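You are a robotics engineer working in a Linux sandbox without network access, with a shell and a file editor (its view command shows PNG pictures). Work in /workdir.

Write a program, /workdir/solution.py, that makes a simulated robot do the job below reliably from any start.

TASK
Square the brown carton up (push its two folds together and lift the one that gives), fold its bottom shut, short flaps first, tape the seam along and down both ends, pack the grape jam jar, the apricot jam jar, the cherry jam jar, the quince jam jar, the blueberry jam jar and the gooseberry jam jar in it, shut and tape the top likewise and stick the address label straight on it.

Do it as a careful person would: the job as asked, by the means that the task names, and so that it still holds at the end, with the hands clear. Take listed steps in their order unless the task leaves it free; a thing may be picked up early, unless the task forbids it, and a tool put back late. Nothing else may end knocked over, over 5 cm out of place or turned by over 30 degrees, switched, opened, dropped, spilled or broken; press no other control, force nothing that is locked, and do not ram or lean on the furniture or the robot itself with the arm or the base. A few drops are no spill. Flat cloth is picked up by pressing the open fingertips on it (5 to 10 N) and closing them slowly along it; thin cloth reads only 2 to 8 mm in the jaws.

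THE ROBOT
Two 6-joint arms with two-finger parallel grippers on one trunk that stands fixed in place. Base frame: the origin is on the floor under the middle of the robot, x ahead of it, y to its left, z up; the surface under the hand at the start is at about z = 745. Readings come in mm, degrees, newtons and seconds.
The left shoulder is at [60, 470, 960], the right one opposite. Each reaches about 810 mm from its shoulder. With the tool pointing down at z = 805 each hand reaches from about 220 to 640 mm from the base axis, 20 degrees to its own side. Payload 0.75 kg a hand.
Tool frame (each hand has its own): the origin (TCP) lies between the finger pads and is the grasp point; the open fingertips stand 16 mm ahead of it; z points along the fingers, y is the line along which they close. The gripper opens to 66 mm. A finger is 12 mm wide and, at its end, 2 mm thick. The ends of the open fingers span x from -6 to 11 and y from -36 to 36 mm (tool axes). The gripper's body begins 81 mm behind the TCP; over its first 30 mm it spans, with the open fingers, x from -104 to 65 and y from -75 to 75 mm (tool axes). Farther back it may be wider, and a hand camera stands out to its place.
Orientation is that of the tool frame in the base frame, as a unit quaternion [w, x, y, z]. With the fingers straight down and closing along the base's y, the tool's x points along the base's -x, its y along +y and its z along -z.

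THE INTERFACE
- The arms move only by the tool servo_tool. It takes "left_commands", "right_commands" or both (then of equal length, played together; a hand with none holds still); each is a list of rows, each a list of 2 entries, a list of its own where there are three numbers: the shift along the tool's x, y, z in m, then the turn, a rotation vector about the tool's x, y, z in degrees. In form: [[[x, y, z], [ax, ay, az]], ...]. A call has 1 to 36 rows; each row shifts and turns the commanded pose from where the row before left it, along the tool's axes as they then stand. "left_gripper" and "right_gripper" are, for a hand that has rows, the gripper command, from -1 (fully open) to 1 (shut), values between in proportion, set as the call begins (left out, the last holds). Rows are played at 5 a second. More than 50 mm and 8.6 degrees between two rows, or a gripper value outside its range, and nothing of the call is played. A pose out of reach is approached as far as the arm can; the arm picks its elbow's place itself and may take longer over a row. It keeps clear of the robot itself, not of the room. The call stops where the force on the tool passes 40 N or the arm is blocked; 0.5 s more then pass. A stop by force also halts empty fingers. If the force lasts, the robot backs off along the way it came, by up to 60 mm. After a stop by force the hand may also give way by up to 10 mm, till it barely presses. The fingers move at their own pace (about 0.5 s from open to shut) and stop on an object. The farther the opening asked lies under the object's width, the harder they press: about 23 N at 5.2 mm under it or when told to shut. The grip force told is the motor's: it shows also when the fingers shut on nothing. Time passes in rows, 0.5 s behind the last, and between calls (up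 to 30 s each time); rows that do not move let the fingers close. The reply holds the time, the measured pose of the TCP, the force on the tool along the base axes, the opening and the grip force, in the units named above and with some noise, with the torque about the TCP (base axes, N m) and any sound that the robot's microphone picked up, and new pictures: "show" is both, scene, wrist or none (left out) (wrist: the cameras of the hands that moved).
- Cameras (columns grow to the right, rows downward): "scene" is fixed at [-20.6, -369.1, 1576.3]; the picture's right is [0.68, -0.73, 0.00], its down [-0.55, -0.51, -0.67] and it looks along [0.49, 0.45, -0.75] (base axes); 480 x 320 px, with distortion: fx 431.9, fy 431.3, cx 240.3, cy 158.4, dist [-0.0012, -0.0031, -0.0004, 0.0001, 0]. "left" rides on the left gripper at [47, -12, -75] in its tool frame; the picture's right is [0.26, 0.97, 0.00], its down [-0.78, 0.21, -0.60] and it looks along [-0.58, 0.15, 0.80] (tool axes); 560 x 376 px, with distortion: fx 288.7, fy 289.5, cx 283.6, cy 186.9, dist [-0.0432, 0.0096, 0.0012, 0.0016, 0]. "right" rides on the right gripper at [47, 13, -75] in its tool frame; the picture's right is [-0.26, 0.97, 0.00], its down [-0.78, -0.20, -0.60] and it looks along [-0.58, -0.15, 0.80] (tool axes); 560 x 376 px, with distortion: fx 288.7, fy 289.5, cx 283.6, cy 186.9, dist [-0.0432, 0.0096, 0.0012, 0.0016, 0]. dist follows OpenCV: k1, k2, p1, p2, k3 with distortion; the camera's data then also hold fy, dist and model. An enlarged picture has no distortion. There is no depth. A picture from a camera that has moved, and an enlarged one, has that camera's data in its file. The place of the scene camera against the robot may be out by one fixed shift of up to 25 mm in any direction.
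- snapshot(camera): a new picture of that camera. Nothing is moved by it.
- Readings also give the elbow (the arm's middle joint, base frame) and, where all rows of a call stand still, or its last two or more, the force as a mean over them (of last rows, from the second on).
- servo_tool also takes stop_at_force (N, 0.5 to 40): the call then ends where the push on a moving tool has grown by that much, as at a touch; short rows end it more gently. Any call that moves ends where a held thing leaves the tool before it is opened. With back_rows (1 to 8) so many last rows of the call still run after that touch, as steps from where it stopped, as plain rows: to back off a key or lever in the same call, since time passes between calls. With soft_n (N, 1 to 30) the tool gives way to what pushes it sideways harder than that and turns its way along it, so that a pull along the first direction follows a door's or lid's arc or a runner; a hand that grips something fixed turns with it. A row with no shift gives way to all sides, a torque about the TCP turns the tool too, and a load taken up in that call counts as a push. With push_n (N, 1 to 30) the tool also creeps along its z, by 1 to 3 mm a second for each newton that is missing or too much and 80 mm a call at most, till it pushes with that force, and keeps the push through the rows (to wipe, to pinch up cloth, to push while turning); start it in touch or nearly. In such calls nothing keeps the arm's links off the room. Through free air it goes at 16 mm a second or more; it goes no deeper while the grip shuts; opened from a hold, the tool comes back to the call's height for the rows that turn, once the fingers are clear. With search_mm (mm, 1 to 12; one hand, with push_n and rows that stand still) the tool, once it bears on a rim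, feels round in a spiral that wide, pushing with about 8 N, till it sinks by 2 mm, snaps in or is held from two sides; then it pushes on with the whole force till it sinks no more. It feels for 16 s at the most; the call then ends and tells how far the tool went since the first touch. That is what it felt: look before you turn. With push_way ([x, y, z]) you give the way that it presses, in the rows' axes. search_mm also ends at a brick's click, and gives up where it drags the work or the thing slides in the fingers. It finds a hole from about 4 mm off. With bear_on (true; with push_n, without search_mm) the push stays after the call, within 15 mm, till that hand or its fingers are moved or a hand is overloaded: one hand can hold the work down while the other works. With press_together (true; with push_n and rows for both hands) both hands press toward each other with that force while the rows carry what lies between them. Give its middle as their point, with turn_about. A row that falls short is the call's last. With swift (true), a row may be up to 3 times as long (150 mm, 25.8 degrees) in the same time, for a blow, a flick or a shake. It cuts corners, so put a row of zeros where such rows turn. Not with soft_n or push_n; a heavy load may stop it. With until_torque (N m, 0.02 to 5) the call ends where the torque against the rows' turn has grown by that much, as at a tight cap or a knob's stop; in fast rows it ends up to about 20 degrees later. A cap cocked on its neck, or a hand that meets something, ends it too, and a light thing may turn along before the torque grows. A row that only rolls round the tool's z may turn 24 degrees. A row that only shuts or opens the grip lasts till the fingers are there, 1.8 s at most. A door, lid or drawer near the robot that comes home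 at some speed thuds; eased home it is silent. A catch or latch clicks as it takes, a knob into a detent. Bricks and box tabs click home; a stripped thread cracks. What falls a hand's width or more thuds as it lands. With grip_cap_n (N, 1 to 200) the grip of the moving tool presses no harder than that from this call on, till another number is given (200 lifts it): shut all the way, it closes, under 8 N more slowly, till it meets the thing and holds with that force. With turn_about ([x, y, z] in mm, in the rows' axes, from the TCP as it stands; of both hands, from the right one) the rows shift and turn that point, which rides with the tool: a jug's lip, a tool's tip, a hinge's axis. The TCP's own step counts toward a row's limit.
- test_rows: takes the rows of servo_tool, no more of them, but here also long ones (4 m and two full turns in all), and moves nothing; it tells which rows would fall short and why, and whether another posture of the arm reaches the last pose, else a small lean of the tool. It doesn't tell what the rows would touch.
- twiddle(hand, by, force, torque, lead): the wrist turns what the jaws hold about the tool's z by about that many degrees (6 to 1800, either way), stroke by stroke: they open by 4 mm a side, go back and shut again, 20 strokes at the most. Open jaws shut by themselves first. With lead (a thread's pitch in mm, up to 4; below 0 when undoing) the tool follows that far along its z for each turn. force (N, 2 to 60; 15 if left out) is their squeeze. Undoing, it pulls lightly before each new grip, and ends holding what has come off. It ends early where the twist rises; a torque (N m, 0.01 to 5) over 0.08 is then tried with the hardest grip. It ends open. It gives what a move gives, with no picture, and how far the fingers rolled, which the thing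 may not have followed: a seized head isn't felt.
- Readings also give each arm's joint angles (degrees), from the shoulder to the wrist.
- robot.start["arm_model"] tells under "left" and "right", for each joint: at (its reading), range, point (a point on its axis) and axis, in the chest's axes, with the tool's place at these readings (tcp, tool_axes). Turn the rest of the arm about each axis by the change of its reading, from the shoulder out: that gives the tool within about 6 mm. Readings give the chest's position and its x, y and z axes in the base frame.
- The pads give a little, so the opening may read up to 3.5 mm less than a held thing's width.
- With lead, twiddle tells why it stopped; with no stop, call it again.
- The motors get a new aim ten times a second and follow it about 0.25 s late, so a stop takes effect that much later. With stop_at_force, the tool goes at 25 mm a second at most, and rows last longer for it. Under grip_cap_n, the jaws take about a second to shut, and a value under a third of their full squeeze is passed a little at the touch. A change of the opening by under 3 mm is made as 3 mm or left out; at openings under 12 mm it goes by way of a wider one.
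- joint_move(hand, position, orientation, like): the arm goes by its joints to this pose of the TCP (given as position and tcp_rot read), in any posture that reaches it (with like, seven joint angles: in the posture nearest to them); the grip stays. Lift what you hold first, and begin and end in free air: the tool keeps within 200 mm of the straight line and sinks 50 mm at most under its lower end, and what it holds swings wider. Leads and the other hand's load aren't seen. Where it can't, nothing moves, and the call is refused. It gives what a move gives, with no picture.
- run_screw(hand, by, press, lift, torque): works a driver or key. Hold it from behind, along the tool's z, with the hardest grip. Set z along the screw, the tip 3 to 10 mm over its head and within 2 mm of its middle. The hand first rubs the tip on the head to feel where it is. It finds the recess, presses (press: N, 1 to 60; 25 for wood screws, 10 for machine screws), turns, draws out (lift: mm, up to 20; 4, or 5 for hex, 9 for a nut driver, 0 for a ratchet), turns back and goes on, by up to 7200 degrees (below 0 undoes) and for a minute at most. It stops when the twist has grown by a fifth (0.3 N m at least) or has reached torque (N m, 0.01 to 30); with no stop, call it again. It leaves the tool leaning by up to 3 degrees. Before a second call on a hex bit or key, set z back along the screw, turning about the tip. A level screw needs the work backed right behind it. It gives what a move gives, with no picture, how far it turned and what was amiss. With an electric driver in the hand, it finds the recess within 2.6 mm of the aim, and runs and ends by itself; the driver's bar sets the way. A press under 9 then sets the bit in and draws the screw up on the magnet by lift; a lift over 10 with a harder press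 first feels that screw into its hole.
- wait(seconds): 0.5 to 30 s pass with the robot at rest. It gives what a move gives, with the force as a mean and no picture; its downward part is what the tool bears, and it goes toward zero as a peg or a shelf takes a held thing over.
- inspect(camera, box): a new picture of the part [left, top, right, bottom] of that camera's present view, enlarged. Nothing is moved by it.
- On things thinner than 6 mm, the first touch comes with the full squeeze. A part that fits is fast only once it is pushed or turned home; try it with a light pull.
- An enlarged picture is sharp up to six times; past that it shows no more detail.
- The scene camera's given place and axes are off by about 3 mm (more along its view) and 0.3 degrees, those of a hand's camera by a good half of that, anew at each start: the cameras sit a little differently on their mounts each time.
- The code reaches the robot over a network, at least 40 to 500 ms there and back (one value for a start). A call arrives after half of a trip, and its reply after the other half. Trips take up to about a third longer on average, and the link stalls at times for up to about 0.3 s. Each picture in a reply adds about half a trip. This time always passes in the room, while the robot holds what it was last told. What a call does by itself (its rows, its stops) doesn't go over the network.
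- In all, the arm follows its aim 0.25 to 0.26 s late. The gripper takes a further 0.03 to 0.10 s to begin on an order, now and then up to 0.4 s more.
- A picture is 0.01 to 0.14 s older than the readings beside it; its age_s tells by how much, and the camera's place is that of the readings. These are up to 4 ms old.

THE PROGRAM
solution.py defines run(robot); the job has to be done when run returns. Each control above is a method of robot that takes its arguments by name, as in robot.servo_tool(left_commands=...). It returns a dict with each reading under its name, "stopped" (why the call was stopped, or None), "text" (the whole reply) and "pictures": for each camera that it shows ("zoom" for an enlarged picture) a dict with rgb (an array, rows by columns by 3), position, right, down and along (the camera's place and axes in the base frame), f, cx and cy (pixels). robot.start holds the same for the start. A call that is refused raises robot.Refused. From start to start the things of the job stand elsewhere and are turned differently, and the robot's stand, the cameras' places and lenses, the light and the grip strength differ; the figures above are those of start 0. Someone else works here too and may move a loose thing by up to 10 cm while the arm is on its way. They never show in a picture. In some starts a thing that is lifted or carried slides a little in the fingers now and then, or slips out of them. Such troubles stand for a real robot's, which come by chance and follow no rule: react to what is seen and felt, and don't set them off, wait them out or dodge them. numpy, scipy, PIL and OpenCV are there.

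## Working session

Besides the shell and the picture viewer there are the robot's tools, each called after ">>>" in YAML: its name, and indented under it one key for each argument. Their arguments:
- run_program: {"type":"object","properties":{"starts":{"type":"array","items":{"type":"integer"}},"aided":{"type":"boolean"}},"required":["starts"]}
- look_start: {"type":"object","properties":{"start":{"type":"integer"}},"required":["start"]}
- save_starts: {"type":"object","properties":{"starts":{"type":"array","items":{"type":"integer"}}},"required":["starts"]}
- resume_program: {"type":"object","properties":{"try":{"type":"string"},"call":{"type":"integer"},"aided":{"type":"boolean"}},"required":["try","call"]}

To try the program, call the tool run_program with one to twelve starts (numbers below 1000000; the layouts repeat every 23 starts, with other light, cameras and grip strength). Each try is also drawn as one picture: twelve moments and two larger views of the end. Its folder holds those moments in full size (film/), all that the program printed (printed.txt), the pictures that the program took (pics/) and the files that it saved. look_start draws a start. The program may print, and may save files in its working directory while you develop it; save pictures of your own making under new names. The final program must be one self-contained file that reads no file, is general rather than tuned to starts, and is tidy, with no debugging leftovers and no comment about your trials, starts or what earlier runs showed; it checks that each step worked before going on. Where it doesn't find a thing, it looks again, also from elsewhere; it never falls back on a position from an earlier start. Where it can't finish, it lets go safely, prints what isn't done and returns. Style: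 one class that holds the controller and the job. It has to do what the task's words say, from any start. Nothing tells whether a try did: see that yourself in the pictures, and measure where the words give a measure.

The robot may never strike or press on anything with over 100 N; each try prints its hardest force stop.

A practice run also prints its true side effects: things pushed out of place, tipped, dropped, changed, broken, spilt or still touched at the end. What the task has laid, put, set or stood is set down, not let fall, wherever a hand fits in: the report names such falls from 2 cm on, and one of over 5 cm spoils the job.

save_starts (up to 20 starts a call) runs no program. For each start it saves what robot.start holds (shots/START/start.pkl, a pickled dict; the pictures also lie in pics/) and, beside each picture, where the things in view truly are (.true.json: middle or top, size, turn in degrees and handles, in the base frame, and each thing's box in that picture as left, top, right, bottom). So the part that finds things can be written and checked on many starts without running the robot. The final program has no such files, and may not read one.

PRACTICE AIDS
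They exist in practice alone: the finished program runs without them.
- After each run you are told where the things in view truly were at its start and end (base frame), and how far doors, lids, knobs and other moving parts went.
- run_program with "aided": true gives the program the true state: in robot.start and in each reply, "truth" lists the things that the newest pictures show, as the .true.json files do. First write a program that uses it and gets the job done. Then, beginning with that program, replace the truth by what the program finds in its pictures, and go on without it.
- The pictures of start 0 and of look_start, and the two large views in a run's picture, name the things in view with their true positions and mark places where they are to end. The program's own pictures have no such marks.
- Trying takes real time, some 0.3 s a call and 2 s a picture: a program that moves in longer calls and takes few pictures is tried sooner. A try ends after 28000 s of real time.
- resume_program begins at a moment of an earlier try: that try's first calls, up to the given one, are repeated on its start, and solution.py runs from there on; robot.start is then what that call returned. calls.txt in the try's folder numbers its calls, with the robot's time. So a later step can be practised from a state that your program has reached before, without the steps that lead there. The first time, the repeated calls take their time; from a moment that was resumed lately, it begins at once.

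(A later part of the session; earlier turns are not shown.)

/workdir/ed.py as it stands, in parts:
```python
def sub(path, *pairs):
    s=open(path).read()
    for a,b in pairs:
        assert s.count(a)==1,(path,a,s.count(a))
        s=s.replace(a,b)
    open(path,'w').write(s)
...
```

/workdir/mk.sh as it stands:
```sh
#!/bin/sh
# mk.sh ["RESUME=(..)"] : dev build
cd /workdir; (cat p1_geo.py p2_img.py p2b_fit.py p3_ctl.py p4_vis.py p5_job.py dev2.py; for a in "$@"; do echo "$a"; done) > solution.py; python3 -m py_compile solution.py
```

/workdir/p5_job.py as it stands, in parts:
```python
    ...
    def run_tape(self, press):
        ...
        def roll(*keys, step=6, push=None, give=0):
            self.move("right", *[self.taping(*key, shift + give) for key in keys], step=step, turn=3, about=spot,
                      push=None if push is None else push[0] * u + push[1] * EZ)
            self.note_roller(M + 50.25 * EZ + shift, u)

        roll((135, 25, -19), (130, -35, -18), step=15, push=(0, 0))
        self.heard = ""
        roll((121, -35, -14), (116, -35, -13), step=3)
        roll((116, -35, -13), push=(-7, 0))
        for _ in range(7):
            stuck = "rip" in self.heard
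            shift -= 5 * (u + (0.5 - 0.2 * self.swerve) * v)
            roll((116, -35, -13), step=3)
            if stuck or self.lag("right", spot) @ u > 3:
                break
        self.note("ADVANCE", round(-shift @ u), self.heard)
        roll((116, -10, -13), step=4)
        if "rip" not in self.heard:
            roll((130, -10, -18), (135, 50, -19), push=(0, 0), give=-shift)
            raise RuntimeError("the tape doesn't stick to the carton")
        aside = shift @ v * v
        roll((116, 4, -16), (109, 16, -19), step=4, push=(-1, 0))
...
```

```bash
cd /workdir && python3 - <<'EOF'
from ed import sub
sub('p5_job.py',('''            roll((116, -35, -13), step=3)
            if stuck''','''            roll((116, -35, -13))
            if stuck'''))
EOF
./mk.sh "MAXTROUBLE=14" && time python3 dry.py 0 5 9 13 && python3 fin.py && python3 /tmp/lint.py; cp final.py solution.py; mkdir -p bak/162 && cp p*.py dev2.py final.py bak/162/; sed -n '/def plan_taping/,/def take_gun/p;/def run_tape/,/def hold_aside/p;/def close_end/,/def tape_end/p' final.py; wc -l final.py
```

```text
0 GO ST TU RO1 RO1 SW1 SW1 SW1 ri TI ri       RO1 RO1 SW-2 SW-2 SW-2 LA3 end 14s
5 GO2 W GO2 W GO2 ST TU RO1 RO1    SH ri TI ri       RO5 RO1 SW0 SW0 SW0 LA5 end 47s
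9 GO W GO W GO ST TU TU TU RO1 RO1 SW0 SW0 SW0 ri TI ri  SH3      RO1 RO1    LA3 end 25s
13 GO W GO ST TU TU TU RO1 RO1    ri TI ri       RO1 RO2 SW-3 SW-3 SW-3 LA3 end 15s
2523 lines 128141 chars
class Packer 996
attr never read angle
no docstring __init__ 1002
no docstring steps 2495
no docstring planned 1513
prints:
2492 print("Trouble:", trouble)
2519 print("Not done: " + "; ".join(self.undone) if self.undone else "The parcel is done.")
    def plan_taping(self):
        """Hold the gun less steep if the arm can't get round otherwise, or else turn it a little off the seam's line.

        A gun so turned is pushed aside by the walls, and slips round in the jaws.
        """
        def score(option):
            self.steepest, self.swerve = option
            return self.suits("right", [self.taping(*key) for key in TAPE_WAY], [])[0]

        options = sorted(product((-13, -15, -17, -19), range(-6, 7)), key=lambda o: (o[0] < -15, abs(o[1])))
        option, value = best(options, score, -3)
        if value < -8:
            raise RuntimeError("the carton stands out of the tape gun's reach")
        self.steepest, self.swerve = option

    def take_gun(self):
    def run_tape(self, press):
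        """Roll tape up the far wall, along the seam and down the near wall, and cut it there.

        On the far wall the gun stands steep, or its side plate would keep the roller off. Pressed on a wall, it gives
        in the jaws and wanders aside; the hand makes up for both, until the tape is heard to come off the roll.
        """
        (M, u, v), (point, R) = self.upright(), seat_of(self.seat)
        spot, shift = (ROLLER - point) @ R, np.zeros(3)

        def roll(*keys, step=6, push=None, give=0):
            self.move("right", *[self.taping(*key, shift + give) for key in keys], step=step, turn=3, about=spot,
                      push=None if push is None else push[0] * u + push[1] * EZ)

        roll((135, 25, -19), (130, -35, -18), step=15, push=(0, 0))
        self.heard = ""
        roll((121, -35, -14), (116, -35, -13), step=3)
        roll((116, -35, -13), push=(-7, 0))
        for _ in range(7):
            stuck = "rip" in self.heard
            shift -= 5 * (u + (0.5 - 0.2 * self.swerve) * v)
            roll((116, -35, -13))
            if stuck or self.lag("right", spot) @ u > 3:
                break
        roll((116, -10, -13), step=4)
        if "rip" not in self.heard:
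            roll((130, -10, -18), (135, 50, -19), push=(0, 0), give=-shift)
            raise RuntimeError("the tape doesn't stick to the carton")
        aside = shift @ v * v
        roll((116, 4, -16), (109, 16, -19), step=4, push=(-1, 0))
        for along in (92, 76, 60):
            roll((along + 3, 18, -19), (along, 12, -19), step=4, push=(0, 0))
            top = self.bear("right", -12 * EZ, spot)
            if top[2] > -9:
                break
            roll((along + 8, 18, -19), step=4, push=(0, 0))
        shift += top
        roll((50, 12, -19), step=8)
        self.hold_aside(M, u, v)
        shift -= aside / 2
        roll((-40, 12, -25), (-95, 12, -40), step=10)
        roll((-108, 12, -45), step=4, push=(-2, -8))
        shift -= aside / 2
        roll((-122, 8, -48), (-126, -4, -51), step=4, push=(0, 0))
        roll((-122, -14, -55), (-116, -14, -55), step=2)
        self.torn, self.heard = "snap" in self.heard, ""
        shift += self.bear("right", 6 * u, spot, 6)
        give = np.zeros(3)
        for height in (-22, -31, -40):
            give += self.bear("right", press * u, spot, max(0, 18 - give @ u))
            roll((-116, height, -55), step=4, give=give)
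        for farther in (0, 2, 4):
            roll((-115, -42 - farther, -48), (farther / 2 - 114, -42 - farther, farther - 36), push=(6, 0), give=give / 2)
            if "snap" in self.heard:
                break
        roll((-126, -38, -36), push=(0, 0))
        roll((-136, -10, -36), (-140, 30, -30))
        self.shift("left", 60 * EZ, push=0 * EZ)
        roll((-100, 55, -28), (0, 55, -25), (135, 50, -19), step=20)

    def hold_aside(self, M, u, v):
    def close_end(self, empty):
        """Shut the upper flaps and tape them; a strip that tears or falls short gets another over it, up to three."""
        while not (self.strips[empty] and is_shut(self.box) and not self.torn and self.taped()):
            self.find_carton(self.box, *[changed(self.box, upper=SPRUNG)] * bool(is_shut(self.box)))
            if self.strips[empty] >= 3:
                if not is_shut(self.box):
                    raise RuntimeError("the tape doesn't hold the flaps")
                self.undone.append("taping down both ends")
                return
            self.centre(not empty)
            self.shut_flaps(empty)
            self.tape_end(empty)

    def tape_end(self, empty):
2523 final.py
real	0m54.783s
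user	1m39.353s
sys	0m0.217s
```

>>> run_program:
  starts: [324,325,326,327,330,331,333,335,337,338,340,343]

```text
start 324: the program ran to its end; ended at 1387 s after 685 calls; force stops 0; side effects: none; picture: runs/162_start324/film.png
truly, at the start (base frame, mm): grape jam jar middle [389.0, 363.0, 783.0], turned -61.0 degrees; brown carton inside top [304.0, -100.0, 818.0], turned 1.0 degrees; apricot jam jar middle [422.0, 279.0, 783.0], turned -83.0 degrees; cherry jam jar middle [471.0, 395.0, 783.0], turned -49.0 degrees; quince jam jar middle [504.0, 311.0, 783.0], turned -74.0 degrees; blueberry jam jar middle [553.0, 427.0, 783.0], turned -69.0 degrees; gooseberry jam jar middle [586.0, 343.0, 783.0], turned -57.0 degrees; address label middle [406.0, -248.0, 820.0], turned -79.0 degrees; brown carton left wall middle [273.0, -58.0, 753.0], turned to 2.0 degrees (shut 90.0, open 0.0); jam jar board middle [488.0, 353.0, 750.0], turned -69.0 degrees; brown carton back wall middle [443.0, -55.0, 756.0], turned to 178.0 degrees (shut 90.0, open 0.0); brown carton front top flap middle [301.0, 26.0, 747.0], turned to 0.0 degrees (shut 90.0, open 0.0); brown carton left top flap middle [271.0, 22.0, 753.0], turned to 0.0 degrees (shut 90.0, open 0.0); brown carton back top flap middle [441.0, 29.0, 756.0], turned to 0.0 degrees (shut 90.0, open 0.0); brown carton left bottom flap middle [275.0, -138.0, 753.0], turned to 0.0 degrees (shut 90.0, open 0.0); brown carton front bottom flap middle [305.0, -141.0, 747.0], turned to 0.0 degrees (shut 90.0, open 0.0)
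truly, at the end (base frame, mm): brown carton middle [294.0, -46.0, 795.0], turned 144.0 degrees; address label middle [318.0, -9.0, 845.0], turned -128.0 degrees; label feeder middle [431.0, -243.0, 782.0], turned -79.0 degrees; brown carton right top flap middle [284.0, 49.0, 839.0], turned to 89.9 degrees (shut 90.0, open 0.0); brown carton back top flap middle [361.0, 39.0, 843.0], turned to 90.2 degrees (shut 90.0, open 0.0); brown carton front top flap middle [315.0, -17.0, 843.0], turned to 90.2 degrees (shut 90.0, open 0.0); brown carton right wall middle [255.0, 71.0, 795.0], turned to 91.6 degrees (shut 90.0, open 0.0); brown carton left top flap middle [392.0, -27.0, 839.0], turned to 89.9 degrees (shut 90.0, open 0.0); brown carton back wall middle [382.0, 68.0, 795.0], turned to 88.4 degrees (shut 90.0, open 0.0); red tape gun middle [414.0, -482.0, 774.0], turned -5.0 degrees; brown carton left wall middle [421.0, -49.0, 795.0], turned to 91.6 degrees (shut 90.0, open 0.0); jam jar board middle [488.0, 353.0, 750.0], turned -69.0 degrees
truly, parts that move: brown carton left wall turns from 90 (shut) to 0 (open) degrees: 2 at the start, 2 to 135 on the way, 91.6 at the end; brown carton back wall turns from 90 (shut) to 0 (open) degrees: 178 at the start, 45 to 178 on the way, 88.4 at the end; brown carton front top flap turns from 90 (shut) to 0 (open) degrees: 0 at the start, -0.1 to 90.3 on the way, 90.2 at the end; brown carton left top flap turns from 90 (shut) to 0 (open) degrees: 0 at the start, -52.8 to 92.6 on the way, 89.9 at the end; brown carton back top flap turns from 90 (shut) to 0 (open) degrees: 0 at the start, -23.1 to 90.3 on the way, 90.2 at the end; brown carton left bottom flap turns from 90 (shut) to 0 (open) degrees: 0 at the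 start, 0 to 94.5 on the way, 89.7 at the end; brown carton front bottom flap turns from 90 (shut) to 0 (open) degrees: 0 at the start, -2.1 to 90.3 on the way, 90 at the end; brown carton back bottom flap turns from 90 (shut) to 0 (open) degrees: 0 at the start, -15.2 to 90.3 on the way, 90 at the end
The parcel is done.

start 325: the program ran to its end; ended at 1504 s after 765 calls; force stops 0; side effects: none; picture: runs/162_start325/film.png
truly, at the start (base frame, mm): brown carton middle [343.0, -26.0, 747.0], turned -17.0 degrees; grape jam jar middle [409.0, 277.0, 783.0], turned 99.0 degrees; brown carton inside top [331.0, -66.0, 818.0], turned -17.0 degrees; apricot jam jar middle [407.0, 367.0, 783.0], turned 77.0 degrees; cherry jam jar middle [321.0, 275.0, 783.0], turned 111.0 degrees; quince jam jar middle [319.0, 365.0, 783.0], turned 86.0 degrees; blueberry jam jar middle [233.0, 273.0, 783.0], turned 91.0 degrees; gooseberry jam jar middle [231.0, 362.0, 783.0], turned 103.0 degrees; address label middle [484.0, -313.0, 820.0], turned -103.0 degrees; brown carton left wall middle [314.0, -17.0, 753.0], turned to 2.0 degrees (shut 90.0, open 0.0); brown carton left bottom flap middle [291.0, -94.0, 753.0], turned to 0.0 degrees (shut 90.0, open 0.0); brown carton left top flap middle [337.0, 59.0, 753.0], turned to 0.0 degrees (shut 90.0, open 0.0); brown carton front bottom flap middle [319.0, -106.0, 747.0], turned to 0.0 degrees (shut 90.0, open 0.0); brown carton front top flap middle [367.0, 54.0, 747.0], turned to 0.0 degrees (shut 90.0, open 0.0); jam jar board middle [320.0, 320.0, 750.0], turned 91.0 degrees; brown carton back wall middle [477.0, -66.0, 756.0], turned to 178.0 degrees (shut 90.0, open 0.0)
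truly, at the end (base frame, mm): brown carton middle [296.0, -48.0, 795.0], turned 144.0 degrees; address label middle [320.0, -8.0, 845.0], turned -129.0 degrees; brown carton right top flap middle [286.0, 47.0, 839.0], turned to 89.8 degrees (shut 90.0, open 0.0); jam jar board middle [320.0, 320.0, 750.0], turned 91.0 degrees; brown carton back top flap middle [363.0, 37.0, 843.0], turned to 90.2 degrees (shut 90.0, open 0.0); brown carton front top flap middle [317.0, -19.0, 843.0], turned to 90.2 degrees (shut 90.0, open 0.0); brown carton right wall middle [258.0, 69.0, 795.0], turned to 91.4 degrees (shut 90.0, open 0.0); brown carton left top flap middle [394.0, -29.0, 839.0], turned to 89.8 degrees (shut 90.0, open 0.0); label feeder middle [510.0, -318.0, 782.0], turned -103.0 degrees; brown carton back wall middle [384.0, 66.0, 795.0], turned to 88.6 degrees (shut 90.0, open 0.0); brown carton left wall middle [422.0, -51.0, 795.0], turned to 91.4 degrees (shut 90.0, open 0.0); red tape gun middle [420.0, -515.0, 774.0], turned 8.0 degrees
truly, parts that move: brown carton left wall turns from 90 (shut) to 0 (open) degrees: 2 at the start, 2 to 135 on the way, 91.4 at the end; brown carton left bottom flap turns from 90 (shut) to 0 (open) degrees: 0 at the start, 0 to 94.9 on the way, 89.7 at the end; brown carton left top flap turns from 90 (shut) to 0 (open) degrees: 0 at the start, -52.4 to 94.4 on the way, 89.8 at the end; brown carton front bottom flap turns from 90 (shut) to 0 (open) degrees: 0 at the start, -2.2 to 90.3 on the way, 90 at the end; brown carton front top flap turns from 90 (shut) to 0 (open) degrees: 0 at the start, -0.1 to 90.3 on the way, 90.2 at the end; brown carton back wall turns from 90 (shut) to 0 (open) degrees: 178 at the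 start, 45 to 178 on the way, 88.6 at the end; brown carton back bottom flap turns from 90 (shut) to 0 (open) degrees: 0 at the start, -11.2 to 90.3 on the way, 90 at the end; brown carton back top flap turns from 90 (shut) to 0 (open) degrees: 0 at the start, -22.5 to 90.3 on the way, 90.2 at the end
Trouble: stopped in row 7 (right hand): the held thing left the tool; the commanded pose is now the measured one
The parcel is done.

start 326: the program ran to its end; ended at 1511 s after 790 calls; force stops 0; side effects: none; picture: runs/162_start326/film.png
truly, at the start (base frame, mm): brown carton middle [317.0, 37.0, 747.0], turned 0.0 degrees; grape jam jar middle [545.0, 383.0, 783.0], turned 126.0 degrees; brown carton inside top [317.0, -5.0, 818.0], turned 0.0 degrees; apricot jam jar middle [503.0, 463.0, 783.0], turned 104.0 degrees; cherry jam jar middle [467.0, 342.0, 783.0], turned 138.0 degrees; quince jam jar middle [425.0, 422.0, 783.0], turned 113.0 degrees; blueberry jam jar middle [389.0, 301.0, 783.0], turned 118.0 degrees; gooseberry jam jar middle [347.0, 381.0, 783.0], turned 130.0 degrees; address label middle [443.0, -177.0, 820.0], turned -87.0 degrees; brown carton front bottom flap middle [317.0, -47.0, 747.0], turned to 0.0 degrees (shut 90.0, open 0.0); brown carton left bottom flap middle [287.0, -43.0, 753.0], turned to 0.0 degrees (shut 90.0, open 0.0); brown carton left wall middle [286.0, 36.0, 753.0], turned to 2.0 degrees (shut 90.0, open 0.0); brown carton back bottom flap middle [457.0, -46.0, 756.0], turned to 0.0 degrees (shut 90.0, open 0.0); brown carton back wall middle [456.0, 38.0, 756.0], turned to 178.0 degrees (shut 90.0, open 0.0); brown carton left top flap middle [286.0, 116.0, 753.0], turned to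 0.0 degrees (shut 90.0, open 0.0); brown carton front top flap middle [316.0, 120.0, 747.0], turned to 0.0 degrees (shut 90.0, open 0.0)
truly, at the end (base frame, mm): brown carton middle [380.0, 80.0, 795.0], turned -35.0 degrees; address label middle [315.0, 4.0, 845.0], turned -126.0 degrees; brown carton left top flap middle [283.0, 59.0, 839.0], turned to 89.9 degrees (shut 90.0, open 0.0); brown carton front top flap middle [360.0, 51.0, 843.0], turned to 90.2 degrees (shut 90.0, open 0.0); red tape gun middle [365.0, -416.0, 774.0], turned -3.0 degrees; brown carton left wall middle [254.0, 80.0, 795.0], turned to 91.5 degrees (shut 90.0, open 0.0); brown carton back top flap middle [315.0, -6.0, 843.0], turned to 90.2 degrees (shut 90.0, open 0.0); label feeder middle [469.0, -175.0, 782.0], turned -87.0 degrees; brown carton right top flap middle [393.0, -15.0, 839.0], turned to 89.9 degrees (shut 90.0, open 0.0); jam jar board middle [446.0, 382.0, 750.0], turned 118.0 degrees; brown carton back wall middle [295.0, -36.0, 795.0], turned to 88.5 degrees (shut 90.0, open 0.0); brown carton right wall middle [421.0, -36.0, 795.0], turned to 91.5 degrees (shut 90.0, open 0.0)
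truly, parts that move: brown carton front bottom flap turns from 90 (shut) to 0 (open) degrees: 0 at the start, -5.2 to 90.3 on the way, 90 at the end; brown carton left bottom flap turns from 90 (shut) to 0 (open) degrees: 0 at the start, -1 to 97.9 on the way, 89.7 at the end; brown carton left wall turns from 90 (shut) to 0 (open) degrees: 2 at the start, 2 to 135 on the way, 91.5 at the end; brown carton back bottom flap turns from 90 (shut) to 0 (open) degrees: 0 at the start, -10.8 to 90.3 on the way, 90 at the end; brown carton back wall turns from 90 (shut) to 0 (open) degrees: 178 at the start, 45 to 178 on the way, 88.5 at the end; brown carton left top flap turns from 90 (shut) to 0 (open) degrees: 0 at the start, -43.6 to 90 on the way, 89.9 at the end; brown carton front top flap turns from 90 (shut) to 0 (open) degrees: 0 at the start, -23.2 to 90.3 on the way, 90.2 at the end; brown carton back top flap turns from 90 (shut) to 0 (open) degrees: 0 at the start, 0 to 90.3 on the way, 90.2 at the end
Trouble: the right hand fell short
Trouble: the right hand fell short
Trouble: the right hand fell short
The parcel is done.

start 327: the program ran to its end; ended at 1842 s after 846 calls; force stops 0; side effects: none; picture: runs/162_start327/film.png
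truly, at the start (base frame, mm): grape jam jar middle [246.0, 241.0, 783.0], turned -63.0 degrees; brown carton inside top [295.0, -126.0, 818.0], turned -3.0 degrees; apricot jam jar middle [274.0, 156.0, 783.0], turned -85.0 degrees; cherry jam jar middle [329.0, 269.0, 783.0], turned -51.0 degrees; quince jam jar middle [358.0, 184.0, 783.0], turned -76.0 degrees; blueberry jam jar middle [412.0, 297.0, 783.0], turned -71.0 degrees; gooseberry jam jar middle [441.0, 212.0, 783.0], turned -59.0 degrees; address label middle [411.0, -288.0, 820.0], turned -122.0 degrees; brown carton left wall middle [268.0, -82.0, 753.0], turned to 2.0 degrees (shut 90.0, open 0.0); brown carton left top flap middle [272.0, -2.0, 753.0], turned to 0.0 degrees (shut 90.0, open 0.0); brown carton front top flap middle [303.0, 0.0, 747.0], turned to 0.0 degrees (shut 90.0, open 0.0); brown carton left bottom flap middle [263.0, -162.0, 753.0], turned to 0.0 degrees (shut 90.0, open 0.0); brown carton front bottom flap middle [293.0, -167.0, 747.0], turned to 0.0 degrees (shut 90.0, open 0.0); brown carton back wall middle [437.0, -92.0, 756.0], turned to 178.0 degrees (shut 90.0, open 0.0); jam jar board middle [343.0, 227.0, 750.0], turned -71.0 degrees; brown carton back top flap middle [442.0, -8.0, 756.0], turned to 0.0 degrees (shut 90.0, open 0.0)
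truly, at the end (base frame, mm): brown carton middle [395.0, 44.0, 795.0], turned -39.0 degrees; address label middle [327.0, -21.0, 845.0], turned -128.0 degrees; label feeder middle [433.0, -301.0, 782.0], turned -122.0 degrees; brown carton back top flap middle [324.0, -38.0, 843.0], turned to 90.2 degrees (shut 90.0, open 0.0); jam jar board middle [343.0, 228.0, 750.0], turned -72.0 degrees; brown carton right top flap middle [401.0, -51.0, 839.0], turned to 89.9 degrees (shut 90.0, open 0.0); brown carton left top flap middle [296.0, 30.0, 839.0], turned to 89.9 degrees (shut 90.0, open 0.0); brown carton back wall middle [302.0, -66.0, 795.0], turned to 88.6 degrees (shut 90.0, open 0.0); brown carton front top flap middle [372.0, 16.0, 843.0], turned to 90.2 degrees (shut 90.0, open 0.0); brown carton left wall middle [269.0, 53.0, 795.0], turned to 91.4 degrees (shut 90.0, open 0.0); red tape gun middle [348.0, -492.0, 774.0], turned 3.0 degrees; brown carton right wall middle [428.0, -75.0, 795.0], turned to 91.4 degrees (shut 90.0, open 0.0)
truly, parts that move: brown carton left wall turns from 90 (shut) to 0 (open) degrees: 2 at the start, 2 to 135 on the way, 91.4 at the end; brown carton left top flap turns from 90 (shut) to 0 (open) degrees: 0 at the start, -44.1 to 90 on the way, 89.9 at the end; brown carton front top flap turns from 90 (shut) to 0 (open) degrees: 0 at the start, -23.4 to 90.3 on the way, 90.2 at the end; brown carton left bottom flap turns from 90 (shut) to 0 (open) degrees: 0 at the start, -3.4 to 100.5 on the way, 89.7 at the end; brown carton front bottom flap turns from 90 (shut) to 0 (open) degrees: 0 at the start, -2.2 to 90.3 on the way, 90 at the end; brown carton back wall turns from 90 (shut) to 0 (open) degrees: 178 at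 the start, 45 to 178 on the way, 88.6 at the end; brown carton back top flap turns from 90 (shut) to 0 (open) degrees: 0 at the start, -0.4 to 90.3 on the way, 90.2 at the end; brown carton back bottom flap turns from 90 (shut) to 0 (open) degrees: 0 at the start, -14.9 to 90.3 on the way, 90 at the end
Trouble: the carton isn't where it was
Trouble: the carton won't stay square
The parcel is done.

start 330: the program ran to its end; ended at 2213 s after 964 calls; force stops 0; side effects: none; picture: runs/162_start330/film.png
truly, at the start (base frame, mm): grape jam jar middle [435.0, 336.0, 783.0], turned 14.0 degrees; brown carton inside top [320.0, 14.0, 818.0], turned -2.0 degrees; apricot jam jar middle [524.0, 345.0, 783.0], turned -8.0 degrees; cherry jam jar middle [425.0, 423.0, 783.0], turned 26.0 degrees; quince jam jar middle [515.0, 433.0, 783.0], turned 1.0 degrees; blueberry jam jar middle [416.0, 511.0, 783.0], turned 6.0 degrees; gooseberry jam jar middle [505.0, 520.0, 783.0], turned 18.0 degrees; address label middle [421.0, -208.0, 820.0], turned -81.0 degrees; brown carton left wall middle [291.0, 57.0, 753.0], turned to 2.0 degrees (shut 90.0, open 0.0); brown carton left bottom flap middle [289.0, -23.0, 753.0], turned to 0.0 degrees (shut 90.0, open 0.0); brown carton front bottom flap middle [319.0, -28.0, 747.0], turned to 0.0 degrees (shut 90.0, open 0.0); brown carton left top flap middle [294.0, 137.0, 753.0], turned to 0.0 degrees (shut 90.0, open 0.0); brown carton front top flap middle [324.0, 140.0, 747.0], turned to 0.0 degrees (shut 90.0, open 0.0); brown carton back wall middle [461.0, 52.0, 756.0], turned to 178.0 degrees (shut 90.0, open 0.0); brown carton back bottom flap middle [459.0, -32.0, 756.0], turned to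 0.0 degrees (shut 90.0, open 0.0); brown carton back top flap middle [464.0, 136.0, 756.0], turned to 0.0 degrees (shut 90.0, open 0.0)
truly, at the end (base frame, mm): brown carton middle [387.0, 65.0, 795.0], turned -35.0 degrees; address label middle [323.0, -10.0, 845.0], turned -127.0 degrees; brown carton left top flap middle [289.0, 44.0, 839.0], turned to 89.8 degrees (shut 90.0, open 0.0); label feeder middle [447.0, -204.0, 782.0], turned -81.0 degrees; brown carton back top flap middle [322.0, -22.0, 843.0], turned to 90.2 degrees (shut 90.0, open 0.0); brown carton front top flap middle [367.0, 35.0, 843.0], turned to 90.2 degrees (shut 90.0, open 0.0); brown carton right top flap middle [400.0, -30.0, 839.0], turned to 89.8 degrees (shut 90.0, open 0.0); brown carton left wall middle [261.0, 65.0, 795.0], turned to 91.8 degrees (shut 90.0, open 0.0); red tape gun middle [399.0, -432.0, 774.0], turned -12.0 degrees; brown carton back wall middle [302.0, -51.0, 795.0], turned to 88.2 degrees (shut 90.0, open 0.0); brown carton right wall middle [428.0, -51.0, 795.0], turned to 91.8 degrees (shut 90.0, open 0.0); jam jar board middle [470.0, 428.0, 750.0], turned 6.0 degrees
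truly, parts that move: brown carton left wall turns from 90 (shut) to 0 (open) degrees: 2 at the start, 2 to 135 on the way, 91.8 at the end; brown carton left bottom flap turns from 90 (shut) to 0 (open) degrees: 0 at the start, -2.2 to 100 on the way, 89.7 at the end; brown carton front bottom flap turns from 90 (shut) to 0 (open) degrees: 0 at the start, -6.8 to 90.3 on the way, 90 at the end; brown carton left top flap turns from 90 (shut) to 0 (open) degrees: 0 at the start, -43.6 to 90 on the way, 89.8 at the end; brown carton front top flap turns from 90 (shut) to 0 (open) degrees: 0 at the start, -22.4 to 90.3 on the way, 90.2 at the end; brown carton back wall turns from 90 (shut) to 0 (open) degrees: 178 at the start, 45 to 178 on the way, 88.2 at the end; brown carton back bottom flap turns from 90 (shut) to 0 (open) degrees: 0 at the start, -12.2 to 90.3 on the way, 90 at the end; brown carton back top flap turns from 90 (shut) to 0 (open) degrees: 0 at the start, -0.9 to 90.3 on the way, 90.2 at the end
Trouble: the tape doesn't hold the flaps
Not done: taping down both ends

start 331: the program ran to its end; ended at 1553 s after 759 calls; force stops 0; side effects: none; picture: runs/162_start331/film.png
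truly, at the start (base frame, mm): brown carton middle [343.0, 113.0, 747.0], turned -94.0 degrees; grape jam jar middle [406.0, 480.0, 783.0], turned -117.0 degrees; brown carton inside top [301.0, 116.0, 818.0], turned -94.0 degrees; apricot jam jar middle [355.0, 407.0, 783.0], turned -139.0 degrees; cherry jam jar middle [478.0, 430.0, 783.0], turned -105.0 degrees; quince jam jar middle [427.0, 356.0, 783.0], turned -130.0 degrees; blueberry jam jar middle [551.0, 380.0, 783.0], turned -125.0 degrees; gooseberry jam jar middle [499.0, 306.0, 783.0], turned -113.0 degrees; address label middle [457.0, -231.0, 820.0], turned -81.0 degrees; brown carton back bottom flap middle [249.0, -20.0, 756.0], turned to 0.0 degrees (shut 90.0, open 0.0); brown carton back wall middle [333.0, -26.0, 756.0], turned to 178.0 degrees (shut 90.0, open 0.0); brown carton front bottom flap middle [259.0, 119.0, 747.0], turned to 0.0 degrees (shut 90.0, open 0.0); brown carton left bottom flap middle [266.0, 149.0, 753.0], turned to 0.0 degrees (shut 90.0, open 0.0); brown carton left wall middle [345.0, 143.0, 753.0], turned to 2.0 degrees (shut 90.0, open 0.0); brown carton back top flap middle [416.0, -33.0, 756.0], turned to 0.0 degrees (shut 90.0, open 0.0); brown carton front top flap middle [427.0, 107.0, 747.0], turned to 0.0 degrees (shut 90.0, open 0.0)
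truly, at the end (base frame, mm): brown carton middle [378.0, 70.0, 795.0], turned -36.0 degrees; address label middle [310.0, -2.0, 845.0], turned -128.0 degrees; brown carton left top flap middle [280.0, 52.0, 839.0], turned to 89.9 degrees (shut 90.0, open 0.0); red tape gun middle [351.0, -431.0, 774.0], turned 17.0 degrees; brown carton front top flap middle [357.0, 41.0, 843.0], turned to 90.2 degrees (shut 90.0, open 0.0); brown carton back top flap middle [311.0, -15.0, 843.0], turned to 90.2 degrees (shut 90.0, open 0.0); brown carton left wall middle [252.0, 74.0, 795.0], turned to 91.6 degrees (shut 90.0, open 0.0); label feeder middle [483.0, -227.0, 782.0], turned -81.0 degrees; brown carton right top flap middle [388.0, -25.0, 839.0], turned to 89.9 degrees (shut 90.0, open 0.0); brown carton back wall middle [290.0, -43.0, 795.0], turned to 88.4 degrees (shut 90.0, open 0.0); jam jar board middle [453.0, 393.0, 750.0], turned -125.0 degrees; brown carton right wall middle [416.0, -47.0, 795.0], turned to 91.6 degrees (shut 90.0, open 0.0)
truly, parts that move: brown carton back bottom flap turns from 90 (shut) to 0 (open) degrees: 0 at the start, -11.7 to 90.3 on the way, 90 at the end; brown carton back wall turns from 90 (shut) to 0 (open) degrees: 178 at the start, 45 to 178 on the way, 88.4 at the end; brown carton front bottom flap turns from 90 (shut) to 0 (open) degrees: 0 at the start, -2.9 to 90.3 on the way, 90 at the end; brown carton left bottom flap turns from 90 (shut) to 0 (open) degrees: 0 at the start, -0.3 to 99.8 on the way, 89.7 at the end; brown carton left wall turns from 90 (shut) to 0 (open) degrees: 2 at the start, 2 to 135 on the way, 91.6 at the end; brown carton back top flap turns from 90 (shut) to 0 (open) degrees: 0 at the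 start, -0.2 to 90.3 on the way, 90.2 at the end; brown carton front top flap turns from 90 (shut) to 0 (open) degrees: 0 at the start, -23.1 to 90.3 on the way, 90.2 at the end; brown carton left top flap turns from 90 (shut) to 0 (open) degrees: 0 at the start, -43.4 to 90 on the way, 89.9 at the end
Trouble: stopped in row 6 (left hand): the held thing left the tool; the commanded pose is now the measured one
The parcel is done.

start 333: the program ran to its end; ended at 1518 s after 721 calls; force stops 0; side effects: jam tape gun is still touched; picture: runs/162_start333/film.png
truly, at the start (base frame, mm): brown carton middle [308.0, 45.0, 747.0], turned 13.0 degrees; grape jam jar middle [426.0, 258.0, 783.0], turned 36.0 degrees; brown carton inside top [318.0, 4.0, 818.0], turned 13.0 degrees; apricot jam jar middle [506.0, 300.0, 783.0], turned 14.0 degrees; cherry jam jar middle [385.0, 336.0, 783.0], turned 48.0 degrees; quince jam jar middle [465.0, 378.0, 783.0], turned 23.0 degrees; blueberry jam jar middle [345.0, 414.0, 783.0], turned 28.0 degrees; gooseberry jam jar middle [424.0, 456.0, 783.0], turned 40.0 degrees; address label middle [474.0, -202.0, 820.0], turned -107.0 degrees; brown carton left wall middle [279.0, 39.0, 753.0], turned to 2.0 degrees (shut 90.0, open 0.0); brown carton left bottom flap middle [297.0, -39.0, 753.0], turned to 0.0 degrees (shut 90.0, open 0.0); brown carton left top flap middle [260.0, 116.0, 753.0], turned to 0.0 degrees (shut 90.0, open 0.0); brown carton front bottom flap middle [327.0, -36.0, 747.0], turned to 0.0 degrees (shut 90.0, open 0.0); brown carton front top flap middle [289.0, 127.0, 747.0], turned to 0.0 degrees (shut 90.0, open 0.0); brown carton back wall middle [444.0, 77.0, 756.0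], turned to 178.0 degrees (shut 90.0, open 0.0); jam jar board middle [425.0, 357.0, 750.0], turned 28.0 degrees
truly, at the end (base frame, mm): brown carton middle [379.0, 72.0, 795.0], turned -35.0 degrees; grape jam jar middle [368.0, -47.0, 781.0], turned 37.0 degrees; cherry jam jar middle [403.0, 2.0, 781.0], turned 49.0 degrees; blueberry jam jar middle [319.0, -11.0, 777.0], turned 28.0 degrees; gooseberry jam jar middle [352.0, 40.0, 777.0], turned 39.0 degrees; address label middle [474.0, -202.0, 820.0], turned -107.0 degrees; red tape gun middle [403.0, -434.0, 797.0], turned 3.0 degrees; label feeder middle [499.0, -209.0, 782.0], turned -107.0 degrees; brown carton left top flap middle [281.0, 52.0, 839.0], turned to 89.9 degrees (shut 90.0, open 0.0); brown carton front top flap middle [358.0, 43.0, 843.0], turned to 90.3 degrees (shut 90.0, open 0.0); brown carton left wall middle [252.0, 74.0, 795.0], turned to 91.3 degrees (shut 90.0, open 0.0); jam jar board middle [425.0, 357.0, 750.0], turned 28.0 degrees; brown carton right wall middle [419.0, -44.0, 795.0], turned to 91.3 degrees (shut 90.0, open 0.0); brown carton back wall middle [293.0, -43.0, 795.0], turned to 88.7 degrees (shut 90.0, open 0.0); brown carton back top flap middle [313.0, -14.0, 843.0], turned to 90.2 degrees (shut 90.0, open 0.0); brown carton right bottom flap middle [390.0, -23.0, 750.0], turned to 89.7 degrees (shut 90.0, open 0.0)
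truly, parts that move: brown carton left wall turns from 90 (shut) to 0 (open) degrees: 2 at the start, 2 to 135 on the way, 91.3 at the end; brown carton left bottom flap turns from 90 (shut) to 0 (open) degrees: 0 at the start, -1.2 to 99.4 on the way, 89.7 at the end; brown carton left top flap turns from 90 (shut) to 0 (open) degrees: 0 at the start, -43.2 to 90 on the way, 89.9 at the end; brown carton front bottom flap turns from 90 (shut) to 0 (open) degrees: 0 at the start, -6.3 to 90.3 on the way, 90 at the end; brown carton front top flap turns from 90 (shut) to 0 (open) degrees: 0 at the start, -22.9 to 90.3 on the way, 90.3 at the end; brown carton back wall turns from 90 (shut) to 0 (open) degrees: 178 at the start, 45 to 178 on the way, 88.7 at the end; brown carton back bottom flap turns from 90 (shut) to 0 (open) degrees: 0 at the start, -11.3 to 90.3 on the way, 90 at the end; brown carton back top flap turns from 90 (shut) to 0 (open) degrees: 0 at the start, -0.4 to 90.3 on the way, 90.2 at the end
Trouble: the right hand can't reach its place
Trouble: the right hand can't reach its place
Trouble: the right hand can't reach its place
Trouble: the right hand can't reach its place
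Trouble: the right hand can't reach its place
Trouble: the right hand can't reach its place
Trouble: the right hand can't reach its place
Not done: shutting and taping its top; sticking the label on

start 335: the program ran to its end; ended at 1691 s after 836 calls; force stops 0; side effects: none; picture: runs/162_start335/film.png
truly, at the start (base frame, mm): grape jam jar middle [432.0, 310.0, 783.0], turned -115.0 degrees; brown carton inside top [378.0, -135.0, 818.0], turned -7.0 degrees; apricot jam jar middle [383.0, 234.0, 783.0], turned -137.0 degrees; cherry jam jar middle [506.0, 262.0, 783.0], turned -103.0 degrees; quince jam jar middle [457.0, 186.0, 783.0], turned -128.0 degrees; blueberry jam jar middle [580.0, 214.0, 783.0], turned -123.0 degrees; gooseberry jam jar middle [531.0, 139.0, 783.0], turned -111.0 degrees; address label middle [535.0, -354.0, 820.0], turned -97.0 degrees; jam jar board middle [482.0, 224.0, 750.0], turned -123.0 degrees; brown carton left wall middle [353.0, -90.0, 753.0], turned to 2.0 degrees (shut 90.0, open 0.0); brown carton left bottom flap middle [344.0, -169.0, 753.0], turned to 0.0 degrees (shut 90.0, open 0.0); brown carton front bottom flap middle [373.0, -176.0, 747.0], turned to 0.0 degrees (shut 90.0, open 0.0); brown carton left top flap middle [362.0, -10.0, 753.0], turned to 0.0 degrees (shut 90.0, open 0.0); brown carton front top flap middle [392.0, -10.0, 747.0], turned to 0.0 degrees (shut 90.0, open 0.0); brown carton back wall middle [522.0, -109.0, 756.0], turned to 178.0 degrees (shut 90.0, open 0.0); brown carton back bottom flap middle [512.0, -192.0, 756.0], turned to 0.0 degrees (shut 90.0, open 0.0)
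truly, at the end (base frame, mm): brown carton middle [365.0, 73.0, 795.0], turned -36.0 degrees; address label middle [300.0, 1.0, 845.0], turned -128.0 degrees; brown carton left top flap middle [268.0, 54.0, 839.0], turned to 89.9 degrees (shut 90.0, open 0.0); brown carton front top flap middle [345.0, 45.0, 843.0], turned to 90.2 degrees (shut 90.0, open 0.0); brown carton back top flap middle [299.0, -12.0, 843.0], turned to 90.2 degrees (shut 90.0, open 0.0); brown carton left wall middle [239.0, 76.0, 795.0], turned to 91.5 degrees (shut 90.0, open 0.0); brown carton right top flap middle [376.0, -22.0, 839.0], turned to 89.9 degrees (shut 90.0, open 0.0); brown carton back wall middle [278.0, -41.0, 795.0], turned to 88.5 degrees (shut 90.0, open 0.0); brown carton right wall middle [404.0, -43.0, 795.0], turned to 91.5 degrees (shut 90.0, open 0.0); jam jar board middle [482.0, 224.0, 750.0], turned -123.0 degrees
truly, parts that move: brown carton left wall turns from 90 (shut) to 0 (open) degrees: 2 at the start, 2 to 135 on the way, 91.5 at the end; brown carton left bottom flap turns from 90 (shut) to 0 (open) degrees: 0 at the start, 0 to 92.9 on the way, 89.7 at the end; brown carton front bottom flap turns from 90 (shut) to 0 (open) degrees: 0 at the start, -1 to 90.3 on the way, 90 at the end; brown carton left top flap turns from 90 (shut) to 0 (open) degrees: 0 at the start, -43.7 to 90 on the way, 89.9 at the end; brown carton front top flap turns from 90 (shut) to 0 (open) degrees: 0 at the start, -23 to 90.3 on the way, 90.2 at the end; brown carton back wall turns from 90 (shut) to 0 (open) degrees: 178 at the start, 45 to 178 on the way, 88.5 at the end; brown carton back bottom flap turns from 90 (shut) to 0 (open) degrees: 0 at the start, -11.9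 to 90.3 on the way, 90 at the end; brown carton back top flap turns from 90 (shut) to 0 (open) degrees: 0 at the start, -0.2 to 90.3 on the way, 90.2 at the end
Trouble: the right hand can't reach its place
Trouble: the right hand can't reach its place
The parcel is done.

start 337: the program ran to its end; ended at 1471 s after 683 calls; force stops 0; side effects: none; picture: runs/162_start337/film.png
truly, at the start (base frame, mm): brown carton middle [349.0, -92.0, 747.0], turned -6.0 degrees; grape jam jar middle [326.0, 199.0, 783.0], turned -19.0 degrees; brown carton inside top [345.0, -134.0, 818.0], turned -6.0 degrees; apricot jam jar middle [406.0, 158.0, 783.0], turned -41.0 degrees; cherry jam jar middle [366.0, 277.0, 783.0], turned -7.0 degrees; quince jam jar middle [446.0, 236.0, 783.0], turned -32.0 degrees; blueberry jam jar middle [406.0, 355.0, 783.0], turned -27.0 degrees; gooseberry jam jar middle [486.0, 314.0, 783.0], turned -15.0 degrees; address label middle [426.0, -372.0, 820.0], turned -74.0 degrees; brown carton left top flap middle [327.0, -9.0, 753.0], turned to 0.0 degrees (shut 90.0, open 0.0); brown carton left wall middle [319.0, -89.0, 753.0], turned to 2.0 degrees (shut 90.0, open 0.0); brown carton front top flap middle [357.0, -9.0, 747.0], turned to 0.0 degrees (shut 90.0, open 0.0); brown carton left bottom flap middle [311.0, -169.0, 753.0], turned to 0.0 degrees (shut 90.0, open 0.0); brown carton back top flap middle [496.0, -22.0, 756.0], turned to 0.0 degrees (shut 90.0, open 0.0); brown carton front bottom flap middle [341.0, -175.0, 747.0], turned to 0.0 degrees (shut 90.0, open 0.0); brown carton back wall middle [488.0, -106.0, 756.0], turned to 178.0 degrees (shut 90.0, open 0.0)
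truly, at the end (base frame, mm): brown carton middle [298.0, -45.0, 795.0], turned 145.0 degrees; address label middle [323.0, -1.0, 845.0], turned -127.0 degrees; brown carton right top flap middle [287.0, 50.0, 839.0], turned to 89.9 degrees (shut 90.0, open 0.0); brown carton back top flap middle [364.0, 41.0, 843.0], turned to 90.2 degrees (shut 90.0, open 0.0); label feeder middle [451.0, -365.0, 782.0], turned -74.0 degrees; jam jar board middle [406.0, 256.0, 750.0], turned -27.0 degrees; brown carton front top flap middle [319.0, -16.0, 843.0], turned to 90.2 degrees (shut 90.0, open 0.0); brown carton right wall middle [259.0, 71.0, 795.0], turned to 91.6 degrees (shut 90.0, open 0.0); brown carton left top flap middle [396.0, -25.0, 839.0], turned to 89.9 degrees (shut 90.0, open 0.0); brown carton back wall middle [385.0, 70.0, 795.0], turned to 88.4 degrees (shut 90.0, open 0.0); red tape gun middle [365.0, -533.0, 774.0], turned 2.0 degrees; brown carton left wall middle [425.0, -47.0, 795.0], turned to 91.6 degrees (shut 90.0, open 0.0)
truly, parts that move: brown carton left top flap turns from 90 (shut) to 0 (open) degrees: 0 at the start, -53.4 to 94.7 on the way, 89.9 at the end; brown carton left wall turns from 90 (shut) to 0 (open) degrees: 2 at the start, 2 to 135 on the way, 91.6 at the end; brown carton front top flap turns from 90 (shut) to 0 (open) degrees: 0 at the start, 0 to 90.3 on the way, 90.2 at the end; brown carton left bottom flap turns from 90 (shut) to 0 (open) degrees: 0 at the start, 0 to 95.3 on the way, 89.7 at the end; brown carton back top flap turns from 90 (shut) to 0 (open) degrees: 0 at the start, -23 to 90.3 on the way, 90.2 at the end; brown carton front bottom flap turns from 90 (shut) to 0 (open) degrees: 0 at the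 start, -2 to 90.3 on the way, 90 at the end; brown carton back wall turns from 90 (shut) to 0 (open) degrees: 178 at the start, 45 to 178 on the way, 88.4 at the end; brown carton back bottom flap turns from 90 (shut) to 0 (open) degrees: 0 at the start, -12.7 to 90.4 on the way, 90 at the end
The parcel is done.

start 338: the program ran to its end; ended at 1390 s after 718 calls; force stops 0; side effects: none; picture: runs/162_start338/film.png
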